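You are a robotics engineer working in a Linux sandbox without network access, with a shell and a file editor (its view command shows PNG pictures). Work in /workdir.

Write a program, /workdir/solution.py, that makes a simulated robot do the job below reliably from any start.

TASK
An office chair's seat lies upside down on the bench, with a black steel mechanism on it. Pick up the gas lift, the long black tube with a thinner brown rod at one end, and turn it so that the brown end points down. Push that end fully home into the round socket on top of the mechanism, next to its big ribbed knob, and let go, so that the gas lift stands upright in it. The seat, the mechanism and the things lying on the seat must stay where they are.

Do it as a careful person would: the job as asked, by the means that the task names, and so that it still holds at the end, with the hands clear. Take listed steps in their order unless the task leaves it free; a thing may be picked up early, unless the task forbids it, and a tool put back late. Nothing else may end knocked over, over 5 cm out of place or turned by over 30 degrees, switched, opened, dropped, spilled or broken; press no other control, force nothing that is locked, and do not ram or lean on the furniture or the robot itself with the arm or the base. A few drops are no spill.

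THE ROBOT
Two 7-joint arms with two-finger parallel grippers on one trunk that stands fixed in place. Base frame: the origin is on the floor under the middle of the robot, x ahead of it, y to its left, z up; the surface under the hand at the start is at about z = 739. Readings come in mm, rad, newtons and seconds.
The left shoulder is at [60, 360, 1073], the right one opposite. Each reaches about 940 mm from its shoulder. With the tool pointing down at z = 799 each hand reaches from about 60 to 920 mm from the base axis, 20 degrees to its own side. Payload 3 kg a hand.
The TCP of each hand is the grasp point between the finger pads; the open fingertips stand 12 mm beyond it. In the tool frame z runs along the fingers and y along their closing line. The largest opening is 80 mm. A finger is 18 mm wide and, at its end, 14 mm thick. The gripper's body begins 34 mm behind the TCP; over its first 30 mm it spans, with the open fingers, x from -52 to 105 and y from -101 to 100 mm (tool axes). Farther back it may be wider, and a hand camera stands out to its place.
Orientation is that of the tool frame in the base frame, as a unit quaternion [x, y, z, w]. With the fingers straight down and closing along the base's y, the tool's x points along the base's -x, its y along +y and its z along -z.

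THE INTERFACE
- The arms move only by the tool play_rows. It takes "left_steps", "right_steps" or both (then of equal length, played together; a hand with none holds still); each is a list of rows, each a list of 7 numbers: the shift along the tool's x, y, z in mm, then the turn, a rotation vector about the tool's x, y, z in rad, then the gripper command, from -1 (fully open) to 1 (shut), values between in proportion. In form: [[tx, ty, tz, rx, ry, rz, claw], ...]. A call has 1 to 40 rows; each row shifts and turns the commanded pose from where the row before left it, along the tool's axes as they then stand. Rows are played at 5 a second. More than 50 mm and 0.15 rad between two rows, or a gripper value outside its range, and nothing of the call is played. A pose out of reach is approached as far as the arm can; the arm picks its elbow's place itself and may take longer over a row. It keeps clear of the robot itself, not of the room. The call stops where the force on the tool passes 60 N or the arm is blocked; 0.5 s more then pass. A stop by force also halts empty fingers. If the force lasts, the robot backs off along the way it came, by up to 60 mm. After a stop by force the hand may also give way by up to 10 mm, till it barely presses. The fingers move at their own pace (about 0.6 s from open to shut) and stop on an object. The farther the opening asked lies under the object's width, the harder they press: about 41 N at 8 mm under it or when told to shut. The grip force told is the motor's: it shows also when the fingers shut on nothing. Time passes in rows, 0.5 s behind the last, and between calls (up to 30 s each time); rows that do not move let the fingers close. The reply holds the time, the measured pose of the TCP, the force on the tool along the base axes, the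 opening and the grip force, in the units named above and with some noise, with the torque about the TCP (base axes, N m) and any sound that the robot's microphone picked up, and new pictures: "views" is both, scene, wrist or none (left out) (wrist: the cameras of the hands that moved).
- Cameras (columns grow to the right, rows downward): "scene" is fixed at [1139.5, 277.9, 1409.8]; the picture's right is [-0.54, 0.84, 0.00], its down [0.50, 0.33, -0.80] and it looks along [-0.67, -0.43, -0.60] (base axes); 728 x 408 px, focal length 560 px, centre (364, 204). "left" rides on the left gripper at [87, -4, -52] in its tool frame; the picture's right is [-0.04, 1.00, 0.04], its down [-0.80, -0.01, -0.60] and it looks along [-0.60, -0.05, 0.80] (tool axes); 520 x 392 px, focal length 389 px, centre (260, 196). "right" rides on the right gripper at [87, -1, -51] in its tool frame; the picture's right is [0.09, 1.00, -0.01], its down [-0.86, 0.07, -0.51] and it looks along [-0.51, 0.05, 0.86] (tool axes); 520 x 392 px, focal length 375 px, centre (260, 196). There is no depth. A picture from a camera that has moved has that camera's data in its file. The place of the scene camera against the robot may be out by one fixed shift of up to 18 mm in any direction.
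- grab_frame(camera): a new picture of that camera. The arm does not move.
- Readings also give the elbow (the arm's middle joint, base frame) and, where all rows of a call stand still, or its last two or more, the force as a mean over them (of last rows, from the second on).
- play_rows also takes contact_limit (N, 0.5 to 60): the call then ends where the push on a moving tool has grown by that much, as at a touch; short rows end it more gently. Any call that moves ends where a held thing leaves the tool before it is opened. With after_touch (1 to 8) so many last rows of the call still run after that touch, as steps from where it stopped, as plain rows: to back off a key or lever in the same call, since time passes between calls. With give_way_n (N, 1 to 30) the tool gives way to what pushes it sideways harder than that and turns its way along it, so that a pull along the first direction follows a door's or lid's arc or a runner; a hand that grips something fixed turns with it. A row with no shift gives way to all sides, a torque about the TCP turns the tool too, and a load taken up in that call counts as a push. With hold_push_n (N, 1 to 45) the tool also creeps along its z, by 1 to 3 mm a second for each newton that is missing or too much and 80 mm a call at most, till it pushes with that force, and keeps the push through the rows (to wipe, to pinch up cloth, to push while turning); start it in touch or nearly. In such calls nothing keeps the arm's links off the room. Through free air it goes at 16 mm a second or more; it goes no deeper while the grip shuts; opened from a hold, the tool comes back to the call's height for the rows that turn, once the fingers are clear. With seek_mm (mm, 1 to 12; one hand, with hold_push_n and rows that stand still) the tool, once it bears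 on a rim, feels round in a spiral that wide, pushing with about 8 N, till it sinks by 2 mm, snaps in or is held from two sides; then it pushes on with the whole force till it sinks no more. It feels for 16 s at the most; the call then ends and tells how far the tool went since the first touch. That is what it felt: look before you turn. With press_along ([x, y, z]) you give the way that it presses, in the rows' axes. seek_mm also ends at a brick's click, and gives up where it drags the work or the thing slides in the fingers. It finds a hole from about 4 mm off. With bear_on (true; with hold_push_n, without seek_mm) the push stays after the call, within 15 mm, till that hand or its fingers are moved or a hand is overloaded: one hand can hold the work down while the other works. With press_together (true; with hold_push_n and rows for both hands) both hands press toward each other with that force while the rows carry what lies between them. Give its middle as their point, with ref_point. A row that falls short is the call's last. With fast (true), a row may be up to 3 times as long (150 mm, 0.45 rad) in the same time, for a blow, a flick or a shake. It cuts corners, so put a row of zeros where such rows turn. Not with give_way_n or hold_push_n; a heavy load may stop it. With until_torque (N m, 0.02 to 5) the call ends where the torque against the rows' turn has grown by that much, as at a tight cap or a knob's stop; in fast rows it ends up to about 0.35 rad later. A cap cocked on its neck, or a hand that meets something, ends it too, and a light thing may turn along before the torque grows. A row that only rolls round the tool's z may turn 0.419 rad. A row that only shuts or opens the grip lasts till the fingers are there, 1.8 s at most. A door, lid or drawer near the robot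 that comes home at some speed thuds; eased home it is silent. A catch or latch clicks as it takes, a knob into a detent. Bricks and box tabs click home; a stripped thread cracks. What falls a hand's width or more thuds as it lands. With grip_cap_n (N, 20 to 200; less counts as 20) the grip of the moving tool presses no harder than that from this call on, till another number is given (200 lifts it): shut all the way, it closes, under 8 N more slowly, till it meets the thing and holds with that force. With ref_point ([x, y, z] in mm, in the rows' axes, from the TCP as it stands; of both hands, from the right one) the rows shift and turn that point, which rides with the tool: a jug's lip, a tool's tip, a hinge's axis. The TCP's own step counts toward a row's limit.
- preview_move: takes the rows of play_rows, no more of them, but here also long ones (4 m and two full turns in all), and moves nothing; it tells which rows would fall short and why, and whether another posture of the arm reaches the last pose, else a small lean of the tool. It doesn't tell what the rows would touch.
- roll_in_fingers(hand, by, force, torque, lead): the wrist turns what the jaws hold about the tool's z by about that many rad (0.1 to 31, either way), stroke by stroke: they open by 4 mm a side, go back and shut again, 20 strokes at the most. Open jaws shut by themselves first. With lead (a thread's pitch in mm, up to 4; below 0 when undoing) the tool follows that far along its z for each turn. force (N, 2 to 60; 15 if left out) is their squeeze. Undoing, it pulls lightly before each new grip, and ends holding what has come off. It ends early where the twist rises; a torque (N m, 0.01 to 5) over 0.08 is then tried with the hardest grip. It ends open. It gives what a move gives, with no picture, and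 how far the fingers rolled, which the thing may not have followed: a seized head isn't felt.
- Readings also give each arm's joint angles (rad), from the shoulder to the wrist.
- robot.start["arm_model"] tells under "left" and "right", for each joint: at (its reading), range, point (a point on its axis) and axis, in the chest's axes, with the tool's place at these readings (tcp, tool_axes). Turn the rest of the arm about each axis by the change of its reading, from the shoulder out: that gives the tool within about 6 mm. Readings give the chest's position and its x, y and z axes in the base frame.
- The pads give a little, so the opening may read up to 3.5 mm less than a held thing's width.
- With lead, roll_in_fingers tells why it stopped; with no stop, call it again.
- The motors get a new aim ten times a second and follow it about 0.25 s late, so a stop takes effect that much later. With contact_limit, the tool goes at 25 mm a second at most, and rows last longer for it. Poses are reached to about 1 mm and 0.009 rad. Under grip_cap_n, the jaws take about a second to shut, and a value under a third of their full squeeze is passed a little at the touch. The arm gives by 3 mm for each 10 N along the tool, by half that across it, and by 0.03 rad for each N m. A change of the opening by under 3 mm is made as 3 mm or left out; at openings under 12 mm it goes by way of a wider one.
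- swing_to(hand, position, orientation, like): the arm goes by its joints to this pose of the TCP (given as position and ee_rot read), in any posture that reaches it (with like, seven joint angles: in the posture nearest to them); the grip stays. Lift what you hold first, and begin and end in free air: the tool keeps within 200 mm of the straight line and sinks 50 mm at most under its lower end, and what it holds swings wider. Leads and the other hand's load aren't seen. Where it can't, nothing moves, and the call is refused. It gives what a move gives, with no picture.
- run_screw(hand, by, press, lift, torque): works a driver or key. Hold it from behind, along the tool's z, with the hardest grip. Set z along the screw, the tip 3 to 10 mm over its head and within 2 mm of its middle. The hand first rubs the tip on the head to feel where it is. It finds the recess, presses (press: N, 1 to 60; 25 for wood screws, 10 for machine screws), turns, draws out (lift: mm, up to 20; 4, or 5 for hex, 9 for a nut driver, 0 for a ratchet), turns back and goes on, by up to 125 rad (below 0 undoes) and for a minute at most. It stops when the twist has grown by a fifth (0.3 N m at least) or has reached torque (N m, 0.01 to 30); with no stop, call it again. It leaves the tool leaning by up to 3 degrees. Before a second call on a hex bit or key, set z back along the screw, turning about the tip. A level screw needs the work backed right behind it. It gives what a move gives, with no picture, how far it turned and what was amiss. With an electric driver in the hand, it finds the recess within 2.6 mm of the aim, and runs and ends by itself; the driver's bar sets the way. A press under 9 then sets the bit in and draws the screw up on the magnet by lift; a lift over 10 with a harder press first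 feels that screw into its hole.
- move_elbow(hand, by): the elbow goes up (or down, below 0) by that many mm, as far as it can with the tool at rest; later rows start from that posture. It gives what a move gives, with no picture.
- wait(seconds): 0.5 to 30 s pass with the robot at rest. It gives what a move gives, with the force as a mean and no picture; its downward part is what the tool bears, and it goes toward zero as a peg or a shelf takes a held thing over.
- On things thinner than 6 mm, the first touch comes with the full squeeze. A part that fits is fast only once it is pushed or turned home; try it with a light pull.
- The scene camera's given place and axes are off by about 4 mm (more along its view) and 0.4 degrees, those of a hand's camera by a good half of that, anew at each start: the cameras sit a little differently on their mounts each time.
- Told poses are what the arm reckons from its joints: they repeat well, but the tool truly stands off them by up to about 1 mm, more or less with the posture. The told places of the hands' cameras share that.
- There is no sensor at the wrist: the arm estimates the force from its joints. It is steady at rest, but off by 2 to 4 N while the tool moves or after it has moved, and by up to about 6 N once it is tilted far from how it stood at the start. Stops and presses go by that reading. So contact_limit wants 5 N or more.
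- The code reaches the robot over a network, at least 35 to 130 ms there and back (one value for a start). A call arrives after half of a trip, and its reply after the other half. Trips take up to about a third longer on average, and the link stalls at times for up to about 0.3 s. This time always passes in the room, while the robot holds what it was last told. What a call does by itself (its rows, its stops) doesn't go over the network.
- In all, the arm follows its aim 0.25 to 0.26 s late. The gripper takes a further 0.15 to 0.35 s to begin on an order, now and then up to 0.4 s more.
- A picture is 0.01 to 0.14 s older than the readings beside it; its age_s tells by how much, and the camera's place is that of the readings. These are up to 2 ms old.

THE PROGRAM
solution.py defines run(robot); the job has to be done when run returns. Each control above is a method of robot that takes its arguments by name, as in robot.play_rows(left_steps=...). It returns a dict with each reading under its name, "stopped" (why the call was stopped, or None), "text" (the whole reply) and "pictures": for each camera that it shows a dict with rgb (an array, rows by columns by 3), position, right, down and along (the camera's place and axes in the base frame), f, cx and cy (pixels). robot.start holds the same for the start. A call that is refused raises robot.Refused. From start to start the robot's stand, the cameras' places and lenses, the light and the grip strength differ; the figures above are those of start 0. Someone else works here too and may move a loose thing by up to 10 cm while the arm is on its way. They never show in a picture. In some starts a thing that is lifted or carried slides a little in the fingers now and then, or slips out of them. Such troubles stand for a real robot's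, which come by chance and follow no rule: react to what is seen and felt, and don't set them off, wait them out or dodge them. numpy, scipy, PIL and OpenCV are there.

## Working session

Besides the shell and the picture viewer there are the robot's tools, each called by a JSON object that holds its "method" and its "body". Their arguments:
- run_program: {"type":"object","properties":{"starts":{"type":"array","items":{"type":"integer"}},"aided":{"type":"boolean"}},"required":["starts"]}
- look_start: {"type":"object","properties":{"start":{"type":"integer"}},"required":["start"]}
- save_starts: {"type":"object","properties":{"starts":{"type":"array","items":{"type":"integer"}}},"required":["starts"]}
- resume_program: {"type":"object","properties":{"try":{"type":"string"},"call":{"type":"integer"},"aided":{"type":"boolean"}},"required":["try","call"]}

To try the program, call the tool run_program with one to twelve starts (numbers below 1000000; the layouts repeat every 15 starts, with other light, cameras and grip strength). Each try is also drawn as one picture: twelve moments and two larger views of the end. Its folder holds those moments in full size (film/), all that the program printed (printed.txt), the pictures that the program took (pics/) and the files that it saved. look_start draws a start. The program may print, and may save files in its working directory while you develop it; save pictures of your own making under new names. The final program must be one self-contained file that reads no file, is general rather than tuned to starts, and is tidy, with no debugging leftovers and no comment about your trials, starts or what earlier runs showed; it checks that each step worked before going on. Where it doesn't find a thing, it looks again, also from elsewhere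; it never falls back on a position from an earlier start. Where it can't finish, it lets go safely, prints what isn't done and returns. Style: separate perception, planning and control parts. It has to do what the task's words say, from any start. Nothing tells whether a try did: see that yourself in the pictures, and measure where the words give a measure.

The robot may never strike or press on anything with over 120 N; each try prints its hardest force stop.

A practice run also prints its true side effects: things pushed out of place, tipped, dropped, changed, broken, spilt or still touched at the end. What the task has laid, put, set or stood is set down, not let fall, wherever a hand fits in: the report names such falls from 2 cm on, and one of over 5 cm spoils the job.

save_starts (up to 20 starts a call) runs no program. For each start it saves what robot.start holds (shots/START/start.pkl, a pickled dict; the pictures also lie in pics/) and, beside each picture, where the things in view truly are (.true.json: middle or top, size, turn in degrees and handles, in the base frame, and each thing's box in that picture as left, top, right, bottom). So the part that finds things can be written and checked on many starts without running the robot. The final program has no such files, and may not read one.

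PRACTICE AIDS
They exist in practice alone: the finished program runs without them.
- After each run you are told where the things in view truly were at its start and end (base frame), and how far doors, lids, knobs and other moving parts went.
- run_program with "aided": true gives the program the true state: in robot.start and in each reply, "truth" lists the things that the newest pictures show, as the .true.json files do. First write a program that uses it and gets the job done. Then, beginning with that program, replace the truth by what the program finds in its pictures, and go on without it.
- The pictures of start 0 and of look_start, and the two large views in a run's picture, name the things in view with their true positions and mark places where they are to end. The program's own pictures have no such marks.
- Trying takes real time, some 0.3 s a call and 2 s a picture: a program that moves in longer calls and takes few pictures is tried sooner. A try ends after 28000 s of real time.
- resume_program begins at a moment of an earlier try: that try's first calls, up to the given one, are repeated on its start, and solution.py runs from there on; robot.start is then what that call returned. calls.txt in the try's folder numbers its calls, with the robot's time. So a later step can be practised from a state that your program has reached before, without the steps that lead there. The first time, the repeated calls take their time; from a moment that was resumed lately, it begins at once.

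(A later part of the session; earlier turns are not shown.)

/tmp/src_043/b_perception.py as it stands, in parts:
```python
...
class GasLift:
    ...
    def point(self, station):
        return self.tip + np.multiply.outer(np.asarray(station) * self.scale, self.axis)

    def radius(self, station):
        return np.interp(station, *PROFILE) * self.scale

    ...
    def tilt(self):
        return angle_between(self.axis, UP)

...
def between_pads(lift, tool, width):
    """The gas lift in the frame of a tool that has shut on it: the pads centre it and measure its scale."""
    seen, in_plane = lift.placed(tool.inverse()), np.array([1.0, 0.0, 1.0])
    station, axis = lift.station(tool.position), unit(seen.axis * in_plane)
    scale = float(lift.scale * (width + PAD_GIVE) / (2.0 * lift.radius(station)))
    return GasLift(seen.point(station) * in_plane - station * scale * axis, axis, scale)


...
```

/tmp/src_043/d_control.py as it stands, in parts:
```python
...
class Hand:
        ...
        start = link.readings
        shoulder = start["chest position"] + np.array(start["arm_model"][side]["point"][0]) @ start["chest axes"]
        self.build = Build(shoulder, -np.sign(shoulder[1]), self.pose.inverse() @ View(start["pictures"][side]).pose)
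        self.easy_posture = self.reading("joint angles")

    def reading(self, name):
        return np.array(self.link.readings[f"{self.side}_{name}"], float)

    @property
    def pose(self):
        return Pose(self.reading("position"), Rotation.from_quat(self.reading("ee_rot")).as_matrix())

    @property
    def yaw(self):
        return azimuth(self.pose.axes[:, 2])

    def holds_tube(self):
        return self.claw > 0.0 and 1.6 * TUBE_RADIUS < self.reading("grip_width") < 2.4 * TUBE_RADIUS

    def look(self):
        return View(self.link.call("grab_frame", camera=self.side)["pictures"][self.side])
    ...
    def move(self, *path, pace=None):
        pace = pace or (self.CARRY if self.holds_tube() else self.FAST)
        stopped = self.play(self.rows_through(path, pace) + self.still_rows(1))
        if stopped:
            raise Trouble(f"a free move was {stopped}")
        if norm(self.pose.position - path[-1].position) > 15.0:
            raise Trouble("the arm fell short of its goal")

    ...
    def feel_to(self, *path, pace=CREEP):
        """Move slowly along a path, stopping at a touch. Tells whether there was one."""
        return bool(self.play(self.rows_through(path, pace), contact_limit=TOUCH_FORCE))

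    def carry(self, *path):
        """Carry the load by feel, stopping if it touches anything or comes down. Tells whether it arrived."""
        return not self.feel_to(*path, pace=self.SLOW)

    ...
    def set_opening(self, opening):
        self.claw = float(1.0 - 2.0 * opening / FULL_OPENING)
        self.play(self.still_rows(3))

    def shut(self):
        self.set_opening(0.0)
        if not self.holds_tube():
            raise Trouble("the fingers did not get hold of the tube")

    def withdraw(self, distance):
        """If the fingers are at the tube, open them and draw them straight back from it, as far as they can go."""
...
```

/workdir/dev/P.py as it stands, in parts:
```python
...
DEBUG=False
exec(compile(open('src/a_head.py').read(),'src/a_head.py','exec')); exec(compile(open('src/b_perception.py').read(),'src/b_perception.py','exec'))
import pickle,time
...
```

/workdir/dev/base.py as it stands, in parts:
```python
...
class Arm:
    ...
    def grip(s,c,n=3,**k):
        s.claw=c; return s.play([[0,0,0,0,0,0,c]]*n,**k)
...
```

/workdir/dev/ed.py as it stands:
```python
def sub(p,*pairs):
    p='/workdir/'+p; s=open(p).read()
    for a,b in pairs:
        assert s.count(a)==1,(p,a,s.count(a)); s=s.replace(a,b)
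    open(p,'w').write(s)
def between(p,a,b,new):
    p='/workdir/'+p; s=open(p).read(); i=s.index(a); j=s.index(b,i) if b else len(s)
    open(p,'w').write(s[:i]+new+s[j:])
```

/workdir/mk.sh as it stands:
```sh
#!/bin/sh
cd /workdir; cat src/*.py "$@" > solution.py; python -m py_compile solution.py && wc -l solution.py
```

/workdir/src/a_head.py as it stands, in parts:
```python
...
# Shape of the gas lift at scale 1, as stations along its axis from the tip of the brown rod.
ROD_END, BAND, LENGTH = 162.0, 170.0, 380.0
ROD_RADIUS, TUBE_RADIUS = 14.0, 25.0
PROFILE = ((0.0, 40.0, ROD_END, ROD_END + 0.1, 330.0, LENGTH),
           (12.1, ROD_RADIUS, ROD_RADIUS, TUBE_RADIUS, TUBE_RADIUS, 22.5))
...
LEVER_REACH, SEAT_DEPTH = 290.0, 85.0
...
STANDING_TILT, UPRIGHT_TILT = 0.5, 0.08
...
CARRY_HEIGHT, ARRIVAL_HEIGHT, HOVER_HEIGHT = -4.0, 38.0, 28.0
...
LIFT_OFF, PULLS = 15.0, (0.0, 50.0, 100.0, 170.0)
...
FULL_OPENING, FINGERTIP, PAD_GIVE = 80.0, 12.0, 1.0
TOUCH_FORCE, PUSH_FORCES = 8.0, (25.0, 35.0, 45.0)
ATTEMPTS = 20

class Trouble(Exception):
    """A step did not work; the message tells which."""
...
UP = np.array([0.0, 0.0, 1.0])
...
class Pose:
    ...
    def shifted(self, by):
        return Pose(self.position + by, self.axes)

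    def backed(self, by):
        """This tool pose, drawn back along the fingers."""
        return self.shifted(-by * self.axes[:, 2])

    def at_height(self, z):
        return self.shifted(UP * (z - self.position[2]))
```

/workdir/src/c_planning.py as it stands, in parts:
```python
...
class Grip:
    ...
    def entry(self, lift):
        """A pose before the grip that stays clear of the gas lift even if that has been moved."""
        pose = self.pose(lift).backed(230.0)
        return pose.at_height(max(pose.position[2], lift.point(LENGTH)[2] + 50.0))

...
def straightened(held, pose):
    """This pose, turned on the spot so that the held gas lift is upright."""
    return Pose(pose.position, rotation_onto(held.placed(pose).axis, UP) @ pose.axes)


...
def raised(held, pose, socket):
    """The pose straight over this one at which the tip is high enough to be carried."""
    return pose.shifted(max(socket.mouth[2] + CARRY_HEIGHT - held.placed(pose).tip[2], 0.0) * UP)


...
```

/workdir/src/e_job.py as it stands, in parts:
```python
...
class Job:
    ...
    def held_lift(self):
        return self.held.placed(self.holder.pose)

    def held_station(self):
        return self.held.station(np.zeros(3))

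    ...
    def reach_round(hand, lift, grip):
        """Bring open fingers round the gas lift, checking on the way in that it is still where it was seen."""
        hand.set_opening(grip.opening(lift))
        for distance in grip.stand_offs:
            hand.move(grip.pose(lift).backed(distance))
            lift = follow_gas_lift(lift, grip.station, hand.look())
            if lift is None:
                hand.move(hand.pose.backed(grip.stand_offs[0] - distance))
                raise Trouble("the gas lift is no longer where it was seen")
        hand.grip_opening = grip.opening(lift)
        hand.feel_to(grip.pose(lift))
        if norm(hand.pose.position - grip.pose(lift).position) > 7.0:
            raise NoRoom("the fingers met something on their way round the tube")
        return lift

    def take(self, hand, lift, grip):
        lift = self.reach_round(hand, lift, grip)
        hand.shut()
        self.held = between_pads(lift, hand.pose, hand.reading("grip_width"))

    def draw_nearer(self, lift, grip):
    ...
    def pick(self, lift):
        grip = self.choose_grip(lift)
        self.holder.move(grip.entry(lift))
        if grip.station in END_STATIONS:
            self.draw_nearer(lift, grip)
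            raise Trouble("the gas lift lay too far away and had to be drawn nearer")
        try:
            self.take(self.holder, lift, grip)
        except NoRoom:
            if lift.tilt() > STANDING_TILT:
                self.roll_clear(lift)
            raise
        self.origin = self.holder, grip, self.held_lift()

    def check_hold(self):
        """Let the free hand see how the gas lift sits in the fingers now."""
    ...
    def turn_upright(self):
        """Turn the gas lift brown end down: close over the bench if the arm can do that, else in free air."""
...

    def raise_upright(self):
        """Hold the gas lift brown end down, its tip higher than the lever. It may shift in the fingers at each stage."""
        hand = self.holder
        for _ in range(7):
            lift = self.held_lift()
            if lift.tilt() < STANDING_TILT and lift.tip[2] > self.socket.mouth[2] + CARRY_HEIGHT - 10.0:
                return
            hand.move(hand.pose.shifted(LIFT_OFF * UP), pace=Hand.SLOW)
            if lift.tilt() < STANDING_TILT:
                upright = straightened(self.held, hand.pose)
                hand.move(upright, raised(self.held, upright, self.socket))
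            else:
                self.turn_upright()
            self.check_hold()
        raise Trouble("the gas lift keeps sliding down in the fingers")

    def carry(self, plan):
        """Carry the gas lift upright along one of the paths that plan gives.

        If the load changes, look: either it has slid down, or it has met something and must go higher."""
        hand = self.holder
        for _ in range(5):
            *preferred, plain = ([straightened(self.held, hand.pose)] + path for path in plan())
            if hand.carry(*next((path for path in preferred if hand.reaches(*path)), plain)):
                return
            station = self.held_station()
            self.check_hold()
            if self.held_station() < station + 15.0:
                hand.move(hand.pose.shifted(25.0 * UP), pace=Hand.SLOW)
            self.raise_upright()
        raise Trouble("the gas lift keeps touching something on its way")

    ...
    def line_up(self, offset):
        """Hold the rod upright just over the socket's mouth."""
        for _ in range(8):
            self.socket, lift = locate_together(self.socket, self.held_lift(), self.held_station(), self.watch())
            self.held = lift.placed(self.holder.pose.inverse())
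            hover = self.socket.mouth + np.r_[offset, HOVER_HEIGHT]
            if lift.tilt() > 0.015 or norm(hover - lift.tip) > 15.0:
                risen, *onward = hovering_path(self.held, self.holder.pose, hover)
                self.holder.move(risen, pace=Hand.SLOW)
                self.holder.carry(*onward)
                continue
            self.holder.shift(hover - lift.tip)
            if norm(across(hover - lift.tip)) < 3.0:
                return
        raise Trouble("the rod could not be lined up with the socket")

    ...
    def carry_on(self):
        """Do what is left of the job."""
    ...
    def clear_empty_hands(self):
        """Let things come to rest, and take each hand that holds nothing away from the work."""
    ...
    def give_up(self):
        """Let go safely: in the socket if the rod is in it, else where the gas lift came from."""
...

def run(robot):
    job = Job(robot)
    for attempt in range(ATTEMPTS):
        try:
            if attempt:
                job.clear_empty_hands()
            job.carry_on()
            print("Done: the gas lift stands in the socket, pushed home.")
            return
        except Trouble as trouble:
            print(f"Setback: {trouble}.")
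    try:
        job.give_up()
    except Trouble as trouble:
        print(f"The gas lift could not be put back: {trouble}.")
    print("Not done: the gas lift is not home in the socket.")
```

View /workdir/runs/044_start230/film.png

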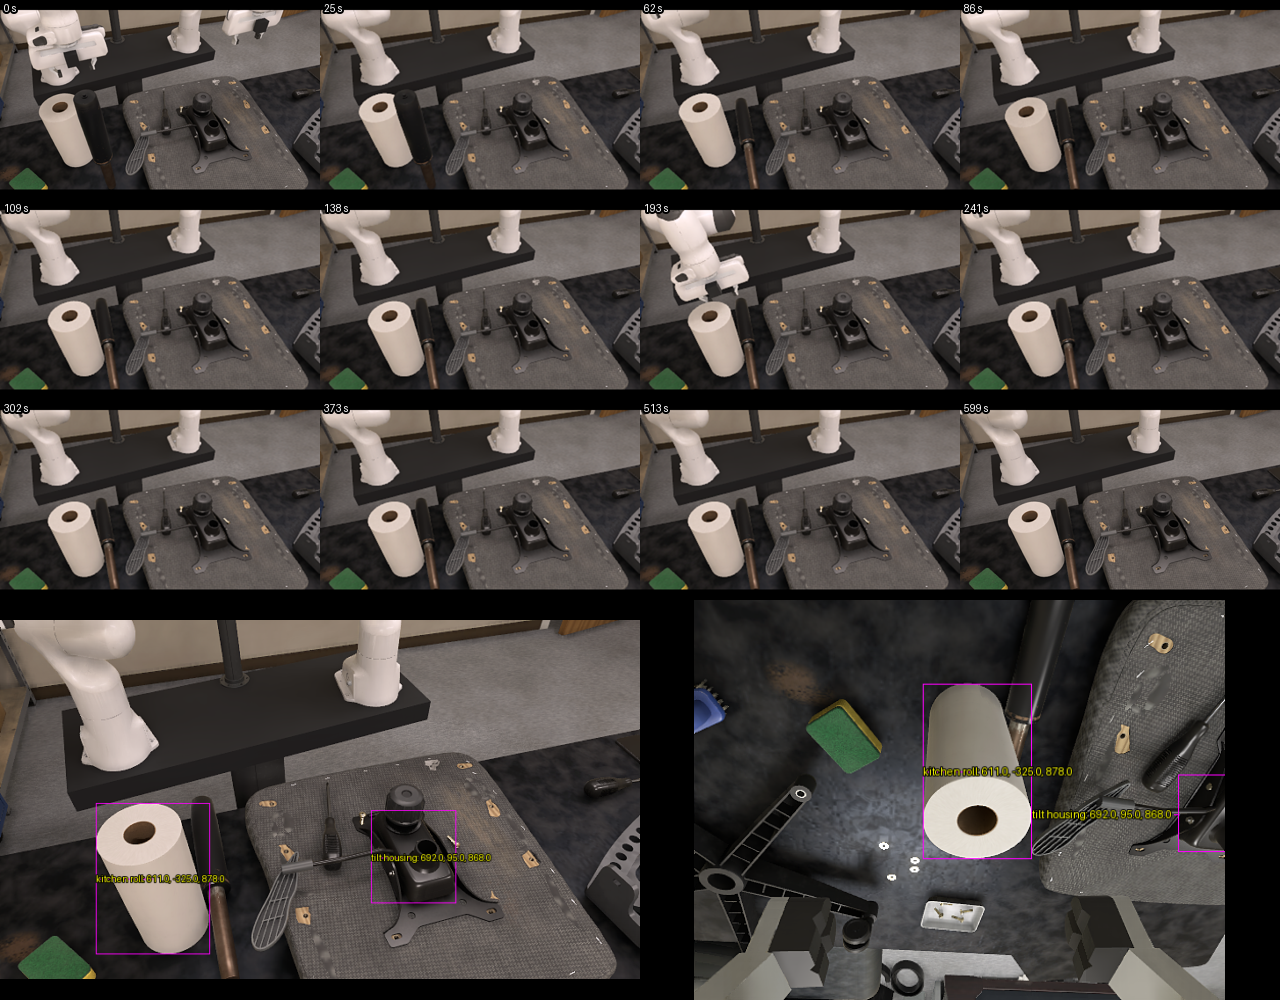

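View /workdir/runs/044_start224/film.png

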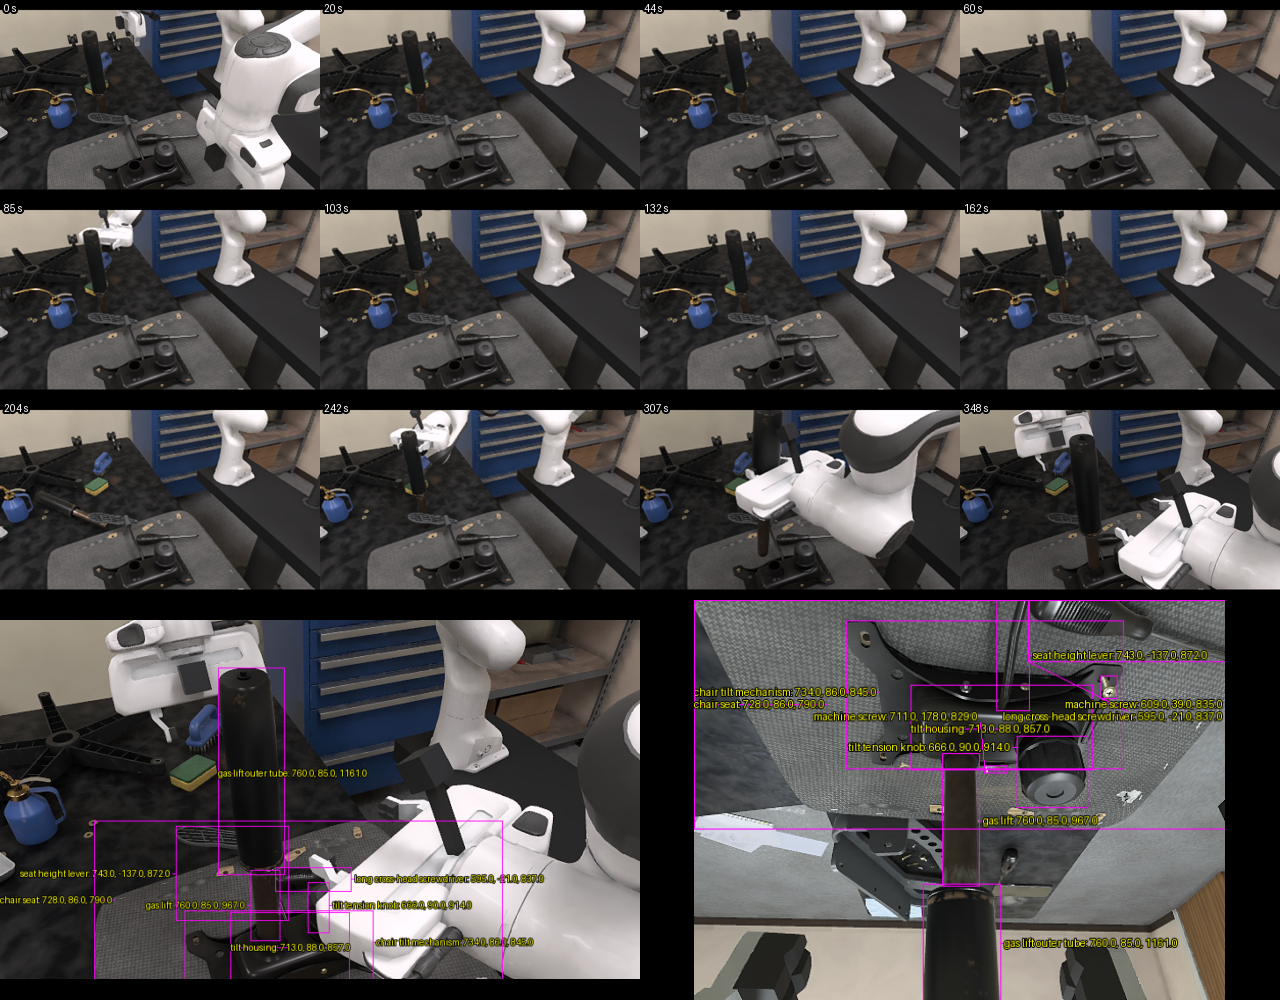

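```bash
cd /workdir && cat > dev/liftoff.py <<'E'
import glob,re,os,numpy as np
out=[]
for d in sorted(glob.glob('runs/*')):
    if not os.path.exists(d+'/log.txt'): continue
    prev=None
    for l in open(d+'/log.txt'):
        m=re.match(r'(\d+) t ([\d.]+) (\S+) ',l)
        if not m: continue
        F=float(re.search(r'F \[([^\]]*)\]',l)[1].split()[2]); w=float(re.search(r' w ([\d.]+)',l)[1])
        if prev and (m[3].startswith('raise_up') or m[3].startswith('lift_off')): out.append((round(prev[0]-F,1),round(w-prev[1],1),os.path.basename(d).replace('start','')))
        prev=(F,w) if m[3].startswith('take<pick') else None
out.sort()
print(len(out)); print(out[:14]); print(np.percentile([o[0] for o in out],[15,25,50,75,100]))
E
python dev/liftoff.py; for r in 027_start14 032_start105 036_start116 033_start107 033_start100 044_start229; do echo == $r; dev/T $r "find_gas|thud" 110; done
```

```text
168
[(-6.4, -0.3, '036_116'), (-4.1, 0.0, '044_230'), (-3.7, -8.0, '043_218'), (-3.7, -0.3, '044_224'), (-3.6, -4.1, '038_124'), (-3.5, -2.1, '042_139'), (-3.0, -0.9, '021_6'), (-2.2, -1.3, '031_0'), (-0.6, -2.4, '040_161'), (-0.5, -9.9, '027_10'), (-0.5, -1.3, '032_105'), (-0.4, -10.0, '027_13'), (-0.1, -10.2, '027_10'), (0.2, -1.0, '021_6')]
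[ 8.6  9.1 10.  11.1 17.1]
== 027_start14
 >> find lift [ 755.38 -274.08 751.05] ax [ 0.86 -0.22 57.29] k 1.039 err tip [-4.62 2.92 7.05] s260 [-0.57 1.
35 raise_upright r [ 761.1 -296.7 1324.5] F [-0.8 2.6 -1.8] w 21.4 thud LEFT 9
 >> find lift [ 754.07 -296.18 752.3 ] ax [ 0.96 -0.08 57.29] k 1.034 err tip [ -7.53 -1.98 -25.71] s260 [ -1.
== 032_start105
 >> find lift [ 771.36 -284.05 748.74] ax [ 0.49 -0.09 57.3 ] k 1.031
38 bring_to_socket r C [ 839.2 -86.3 1323.1] F [ 2.4 -2.1 -0.2] w 50.9 thud STOP 25
 >> find lift [823.56 -61.65 826.93] ax [ 0.48 -0.03 57.3 ] k 1.041
== 036_start116
 >> find lift [ 777.86 -102.98 750.24] ax [ 0.38 -0. 57.3 ] k 1.035
 >> find lift [ 772.02 -107.32 751.56] ax [ 0.4 0.02 57.3 ] k 1.033
== 033_start107
 >> find lift [ 818.68 -167.7 681.41] ax [-57.12 4.49 0.8 ] k 0.957
41 carry<carry r C [ 684.3 -130.8 1068. ] F [-0.5 -2.8 -1.6] w 46.6 thud STOP 8
 >> find lift [ 689.24 -125.93 666.97] ax [-0.24 -0.27 57.3 ] k 0.919
== 033_start100
 >> find lift [ 877.56 -182.25 658.54] ax [-56.87 6.97 0.6 ] k 0.955
37 raise_upright r [ 689.4 -181.6 1003.7] F [-0.1 -1.2 -1.7] w 0.0 thud LEFT 18
 >> find lift [ 770.78 -148.02 712.83] ax [-25.44 51.14 4.59] k 0.934
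== 044_start229
 >> find lift [ 857.71 -167.37 747.45] ax [ 0.01 -0.15 57.3 ] k 1.046
```

```bash
cd /workdir && sed -i 's/out\[:14\]/out[14:26]/' dev/liftoff.py && python dev/liftoff.py && cp -r src /tmp/src_044 && python - <<'E'
import sys; sys.path.insert(0,'dev')
from ed import *
sub('src/a_head.py',
("ROD_END, BAND, LENGTH = 162.0, 170.0, 380.0","ROD_END, BAND, TAPER, LENGTH = 162.0, 170.0, 330.0, 380.0"),
("ROD_END + 0.1, 330.0, LENGTH","ROD_END + 0.1, TAPER, LENGTH"),
("TOUCH_FORCE, PUSH_FORCES = 8.0, (25.0, 35.0, 45.0)\nATTEMPTS = 20",
 "LEAST_WEIGHT, TOUCH_FORCE, PUSH_FORCES = 3.0, 8.0, (25.0, 35.0, 45.0)\n\n# The job is given up after so many setbacks in all, or so many like ones in a row.\nMOST_SETBACKS, MOST_REPEATS = 20, 6"))
sub('src/c_planning.py',
('''        """A pose before the grip that stays clear of the gas lift even if that has been moved."""
        pose = self.pose(lift).backed(230.0)
        return pose.at_height(max(pose.position[2], lift.point(LENGTH)[2] + 50.0))''',
'''        """A pose before the grip, higher than the things on the bench and clear of a gas lift that has been moved."""
        return self.pose(lift).backed(230.0).at_height(max(lift.tip[2] + 280.0, lift.point(LENGTH)[2] + 50.0))'''))
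sub('src/d_control.py',
('''    def holds_tube(self):''','''    @property
    def load(self):
        return -self.reading("ft_force")[2]

    def holds_tube(self):'''),
('''    def carry(self, *path):
        """Carry the load by feel, stopping if it touches anything or comes down. Tells whether it arrived."""''',
'''    def ease_to(self, *path):
        """Go by feel, stopping if anything is touched or the load comes down. Tells whether the hand arrived."""'''))
sub('src/e_job.py',
('''            hand.move(grip.pose(lift).backed(distance))
''','''            if not hand.ease_to(grip.pose(lift).backed(distance)):
                hand.move(hand.pose.backed(60.0))
                raise Trouble("something is in the hand's way to the gas lift")
'''),
('''    def take(self, hand, lift, grip):
        lift = self.reach_round(hand, lift, grip)
        hand.shut()
        self.held = between_pads(lift, hand.pose, hand.reading("grip_width"))
''','''    def grasp(self, hand, lift):
        hand.shut()
        self.held = between_pads(lift, hand.pose, hand.reading("grip_width"))

    def take(self, hand, lift, grip):
        self.grasp(hand, self.reach_round(hand, lift, grip))

    def lift_off(self):
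        """Raise the gas lift a little. If its weight stays on the bench, let go of it there."""
        hand, unloaded = self.holder, self.holder.load
        hand.move(hand.pose.shifted(LIFT_OFF * UP), pace=Hand.SLOW)
        if hand.load - unloaded < LEAST_WEIGHT:
            hand.withdraw(230.0)
            raise Trouble("the gas lift did not come up with the fingers")

    def renew_grip(self):
        """Stand the gas lift on what is under it, and take it again where it was first gripped."""
        hand, (_, grip, _) = self.holder, self.origin
        upright = straightened(self.held, hand.pose)
        if not hand.feel_to(upright, upright.shifted(-2.0 * SEAT_DEPTH * UP)):
            raise Trouble("the gas lift found nothing to stand on")
        lift = self.held_lift()
        hand.set_opening(2.0 * lift.radius(grip.station) + 8.0)
        hand.feel_to(hand.pose.at_height(lift.point(grip.station)[2]))
        self.grasp(hand, lift)
        self.lift_off()
'''),
('''        self.origin = self.holder, grip, self.held_lift()
''','''        self.origin = self.holder, grip, self.held_lift()
        self.lift_off()
'''),
("if hand.carry(*next(","if hand.ease_to(*next("),
("self.holder.carry(*onward)","self.holder.ease_to(*onward)"))
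between('src/e_job.py','    def raise_upright(self):','    def carry(self, plan):','''    def raise_upright(self):
        """Hold the gas lift firmly, brown end down, its tip higher than the lever. It may slide at each stage."""
        hand = self.holder
        for _ in range(10):
            lift = self.held_lift()
            if lift.tilt() > STANDING_TILT:
                self.turn_upright()
            elif self.held_station() > TAPER:
                self.renew_grip()
            elif lift.tip[2] < self.socket.mouth[2] + CARRY_HEIGHT - 10.0:
                upright = straightened(self.held, hand.pose.shifted(10.0 * UP))
                hand.move(upright, pace=Hand.SLOW)
                hand.ease_to(raised(self.held, upright, self.socket))
            else:
                return
            self.check_hold()
        raise Trouble("the gas lift keeps sliding down in the fingers")

''')
between('src/e_job.py','def run(robot):','    try:\n        job.give_up()','''def run(robot):
    job, setbacks = Job(robot), []
    for _ in range(MOST_SETBACKS):
        try:
            if setbacks:
                job.clear_empty_hands()
            job.carry_on()
            print("Done: the gas lift stands in the socket, pushed home.")
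            return
        except Trouble as trouble:
            print(f"Setback: {trouble}.")
            setbacks.append(str(trouble))
        if setbacks[-MOST_REPEATS:] == setbacks[-1:] * MOST_REPEATS:
            break
''')
E
grep -n "\.carry(" src/*
```

```text
168
[(0.7, -45.4, '027_10'), (1.0, -51.7, '032_103'), (1.1, -31.4, '032_107'), (7.5, 0.0, '031_0'), (7.6, 0.0, '027_14'), (7.9, 0.0, '033_110'), (8.1, 0.0, '031_9'), (8.1, 0.0, '041_145'), (8.2, 0.0, '027_0'), (8.4, 0.0, '043_218'), (8.6, 0.0, '031_0'), (8.6, 0.0, '034_100')]
[ 8.6  9.1 10.  11.1 17.1]
src/e_job.py:212:        self.carry(lambda: [[upright_pose(self.held, meeting_place(self.socket), yaw)]])
src/e_job.py:233:        self.carry(lambda: carrying_paths(self.held, self.held_lift().tip, self.socket, self.knob, yaw))
```

```bash
cd /workdir && python - <<'E'
import sys; sys.path.insert(0,'dev')
from ed import *
sub('src/a_head.py',("= 3.0, 8.0, (25.0","= 4.0, 8.0, (25.0"))
sub('src/e_job.py',
('''        upright = straightened(self.held, hand.pose)
        if not hand.feel_to(upright, upright.shifted(-2.0 * SEAT_DEPTH * UP)):
            raise''','''        hand.move(straightened(self.held, hand.pose.shifted(5.0 * UP)), pace=Hand.SLOW)
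        loaded = hand.load
        hand.feel_to(hand.pose.shifted(-2.0 * SEAT_DEPTH * UP))
        if loaded - hand.load < LEAST_WEIGHT:
            raise'''),
('''                upright = straightened(self.held, hand.pose.shifted(10.0 * UP))
                hand.move(upright, pace=Hand.SLOW)
                hand.ease_to(raised(self.held, upright, self.socket))
''','''                hand.move(straightened(self.held, hand.pose.shifted(5.0 * UP)), pace=Hand.SLOW)
                hand.ease_to(raised(self.held, hand.pose, self.socket))
'''))
E
cat > dev/renew.py <<'E'

_bs=Job.bring_to_socket; _once=[1]
def _b(self):
    if _once:
        _once.pop(); self.renew_grip(); self.check_hold(); self.raise_upright()
    _bs(self)
Job.bring_to_socket=_b
def _l(self): raise Trouble("test")
Job.lower_into_socket=_l
MOST_REPEATS=3
E
./mk.sh dev/wrap.py dev/renew.py
```

```text
1395 solution.py
```

{"method": "run_program", "body": {"starts": [229,211], "aided": true}}

```text
start 229: the program ran to its end; ended at 399 s after 269 calls; force stops 0; side effects: gas lift tipped; picture: runs/045_start229/film.png
truly, at the start (base frame, mm): tilt housing middle [752.0, 185.0, 854.0], turned to -0.0 degrees (shut 0.0, open 10.0); tilt tension knob middle [705.0, 181.0, 911.0], turned to 0.0 degrees (shut 0.0, open 720.0); machine screw middle [656.0, 122.0, 832.0], turned -85.0 degrees; machine screw middle [738.0, 274.0, 826.0], turned 84.0 degrees; kitchen roll middle [702.0, -341.0, 864.0], turned 166.0 degrees; gas lift outer tube middle [861.0, -168.0, 1031.0], slid to -0.0 (shut 0.0, open 107.0); chair tilt mechanism middle [773.0, 187.0, 842.0], turned -85.0 degrees; long cross-head screwdriver middle [650.0, 60.0, 834.0], turned -10.0 degrees; chair seat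 middle [767.0, 185.0, 787.0], turned -85.0 degrees; seat height lever middle [812.0, -34.0, 869.0], turned to -0.0 degrees (shut 0.0, open 9.0)
truly, at the end (base frame, mm): tilt housing middle [752.0, 185.0, 854.0], turned to -0.0 degrees (shut 0.0, open 10.0); gas lift outer tube middle [836.0, -158.0, 1031.0], slid to -0.0 (shut 0.0, open 107.0); seat height lever middle [812.0, -34.0, 869.0], turned to -0.0 degrees (shut 0.0, open 9.0); gas lift middle [819.0, -148.0, 838.0], turned -80.0 degrees; kitchen roll middle [702.0, -341.0, 864.0], turned 166.0 degrees
truly, parts that move: tilt housing turns from 0 (shut) to 10 (open) degrees: -0 at the start, -0 to -0 on the way, -0 at the end; tilt tension knob turns from 0 (shut) to 720 (open) degrees: 0 at the start, 0 to 0 on the way, 0 at the end; gas lift outer tube slides from 0 (shut) to 107 (open) mm: -0 at the start, -0 to -0 on the way, -0 at the end; seat height lever turns from 0 (shut) to 9 (open) degrees: -0 at the start, -0 to -0 on the way, -0 at the end
Setback: the fingers did not get hold of the tube.
Setback: the gas lift did not come up with the fingers.
Setback: the gas lift did not come up with the fingers.
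Setback: test.
Setback: test.
Setback: test.
The gas lift could not be put back: the gas lift slipped out of the fingers.
Not done: the gas lift is not home in the socket.

start 211: the program ran to its end; ended at 265 s after 177 calls; force stops 0; side effects: none; picture: runs/045_start211/film.png
truly, at the start (base frame, mm): tilt housing middle [742.0, 202.0, 778.0], turned to -0.0 degrees (shut 0.0, open 10.0); tilt tension knob middle [700.0, 202.0, 830.0], turned to 0.0 degrees (shut 0.0, open 720.0); gas lift outer tube middle [553.0, -125.0, 700.0], slid to -0.0 (shut 0.0, open 97.0); machine screw middle [652.0, 152.0, 759.0], turned -90.0 degrees; seat height lever middle [782.0, 1.0, 793.0], turned to -0.0 degrees (shut 0.0, open 9.0); gas lift middle [727.0, -108.0, 700.0], turned -84.0 degrees; machine screw middle [736.0, 283.0, 753.0], turned 80.0 degrees; long cross-head screwdriver middle [642.0, 97.0, 761.0], turned -14.0 degrees; chair tilt mechanism middle [761.0, 202.0, 768.0], turned -90.0 degrees
truly, at the end (base frame, mm): tilt housing middle [742.0, 202.0, 778.0], turned to -0.0 degrees (shut 0.0, open 10.0); gas lift outer tube middle [553.0, -119.0, 700.0], slid to -0.0 (shut 0.0, open 97.0); gas lift middle [727.0, -101.0, 700.0], turned -84.0 degrees; seat height lever middle [782.0, 1.0, 793.0], turned to -0.0 degrees (shut 0.0, open 9.0); long cross-head screwdriver middle [642.0, 97.0, 761.0], turned -14.0 degrees; tilt tension knob middle [700.0, 202.0, 830.0], turned to 0.0 degrees (shut 0.0, open 720.0); sponge middle [817.0, -423.0, 692.0]; chair tilt mechanism middle [761.0, 202.0, 768.0], turned -90.0 degrees; chair seat middle [756.0, 202.0, 718.0], turned -90.0 degrees; scrubbing brush middle [729.0,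 -536.0, 717.0], turned -50.0 degrees
truly, parts that move: tilt housing turns from 0 (shut) to 10 (open) degrees: -0 at the start, -0 to -0 on the way, -0 at the end; tilt tension knob turns from 0 (shut) to 720 (open) degrees: 0 at the start, 0 to 0 on the way, 0 at the end; gas lift outer tube slides from 0 (shut) to 97 (open) mm: -0 at the start, -0 to -0 on the way, -0 at the end; seat height lever turns from 0 (shut) to 9 (open) degrees: -0 at the start, -0 to -0 on the way, -0 at the end; castor wheel turns from 0 (shut) to 360 (open) degrees: 0 at the start, 0 to 0 on the way, 0 at the end
Setback: test.
Setback: test.
Setback: test.
Not done: the gas lift is not home in the socket.
```

```bash
cd /workdir && for r in 045_start229 045_start211; do echo == $r; dev/T $r "TROUBLE|thud|STOP|stopped|renew_grip|lift_off|put_back.* play" 120 | grep -v "pass_over\|check_hold"; done
```

```text
== 045_start229
34 lift_off<pick r [ 861.9 -169.8 1092.3] F [ 3. 3.5 -10.9] w 52.5 
48 renew_grip r [ 862.1 -170.4 1239.7] F [ 2.9 2.7 -12.1] w 52.5 
49 renew_grip r C [ 861.5 -170.1 1225. ] F [ 2.4 1.8 -2.3] w 52.5 thud STOP 5
50 renew_grip r [ 861.5 -170.2 1224.7] F [ 2.4 1.8 -2.2] w 61.8 
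51 renew_grip r C [ 861.3 -169.9 1223.6] F [ 2.1 2. -2.2] w 61.8 
52 grasp<renew_grip r [ 861.3 -169.9 1223.5] F [ 2.1 2. -2.2] w 0.0 
!! TROUBLE the fingers did not get hold of the tube
94 lift_off<pick r [ 868.4 -171.9 1095. ] F [1.8 2.6 1.6] w 52.5 
95 lift_off<pick r [ 868.1 -172.4 1093.1] F [ 1.3 2.5 -1.6] w 79.9 
96 lift_off<pick r [ 839.2 -225.6 1093.5] F [ 3.1 1.9 -2.1] w 79.9 
97 lift_off<pick r [ 757.5 -374.4 1092.6] F [ 1.5 2.4 -1.6] w 79.9 
!! TROUBLE the gas lift did not come up with the fingers
136 lift_off<pick r [ 865.6 -175.9 1095.2] F [2.6 3.8 0.1] w 52.5 
137 lift_off<pick r [ 865.5 -175.3 1094.1] F [ 1.7 3.1 -1.8] w 79.9 
138 lift_off<pick r [ 837.1 -227.8 1093.6] F [ 2.3 3.8 -1.2] w 79.9 
139 lift_off<pick r [ 755.3 -377.1 1093. ] F [ 3.2 2.9 -3.6] w 79.9 
!! TROUBLE the gas lift did not come up with the fingers
178 lift_off<pick r [ 863.7 -178.4 1093.7] F [ 1.6 2.9 -11.3] w 52.5 
219 carry<bring_to_socket l C [ 803.8 72.8 1184. ] F [ 5.4 -0.9 -7.1] w 52.5 STOP 27
!! TROUBLE test
!! TROUBLE test
!! TROUBLE test
269 put_back<give_up r [ 848.6 -167.6 1239.1] F [ 1.6 3.2 -0.9] w 0.0 thud LEFT 12
!! TROUBLE the gas lift slipped out of the fingers
== 045_start211
34 lift_off<pick r [ 619. -117.2 714.8] F [ -0.5 -0.7 -11.9] w 47.1 
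61 renew_grip r [ 809.7 -117.3 1010.2] F [-1. -1.1 -8.8] w 47.1 
62 renew_grip r C [ 809.8 -116.1 871.1] F [ 0. -0.9 -4.3] w 47.1 STOP 31
63 renew_grip r [ 809.8 -116.1 871.2] F [-0.1 -1.1 0.7] w 56.1 
64 renew_grip r C [ 809.2 -116.8 870.2] F [ 0.1 -0.7 1.2] w 56.1 
65 grasp<renew_grip r [ 809.2 -116.8 870.2] F [ 0.3 -1. 1.1] w 47.2 
66 lift_off<renew_grip r [ 809.1 -116.4 885. ] F [-0.9 -0.8 -9.8] w 47.2 
!! TROUBLE test
127 carry<bring_to_socket l C [ 787.1 73.1 1066. ] F [ -0.3 1.2 -10.7] w 47.1 STOP 23
!! TROUBLE test
!! TROUBLE test
172 put_back<give_up r [ 624.8 -120.2 746.1] F [-0.7 -1.3 -1.5] w 47.2 
173 put_back<give_up r [ 620.7 -117.1 715.1] F [-0.6 -1.2 -2.4] w 47.2 
174 put_back<give_up r C [ 621.5 -116.3 702.6] F [0.5 0.1 1.3] w 47.2 STOP 5
```

```bash
cd /workdir && python - <<'E'
import sys; sys.path.insert(0,'dev')
from ed import *
sub('src/e_job.py',
('''        loaded = hand.load
        hand.feel_to(hand.pose.shifted(-2.0 * SEAT_DEPTH * UP))
        if loaded - hand.load < LEAST_WEIGHT:
''','''        if not hand.feel_to(hand.pose.shifted(-2.0 * SEAT_DEPTH * UP)):
'''))
E
./mk.sh dev/wrap.py
```

```text
1383 solution.py
```

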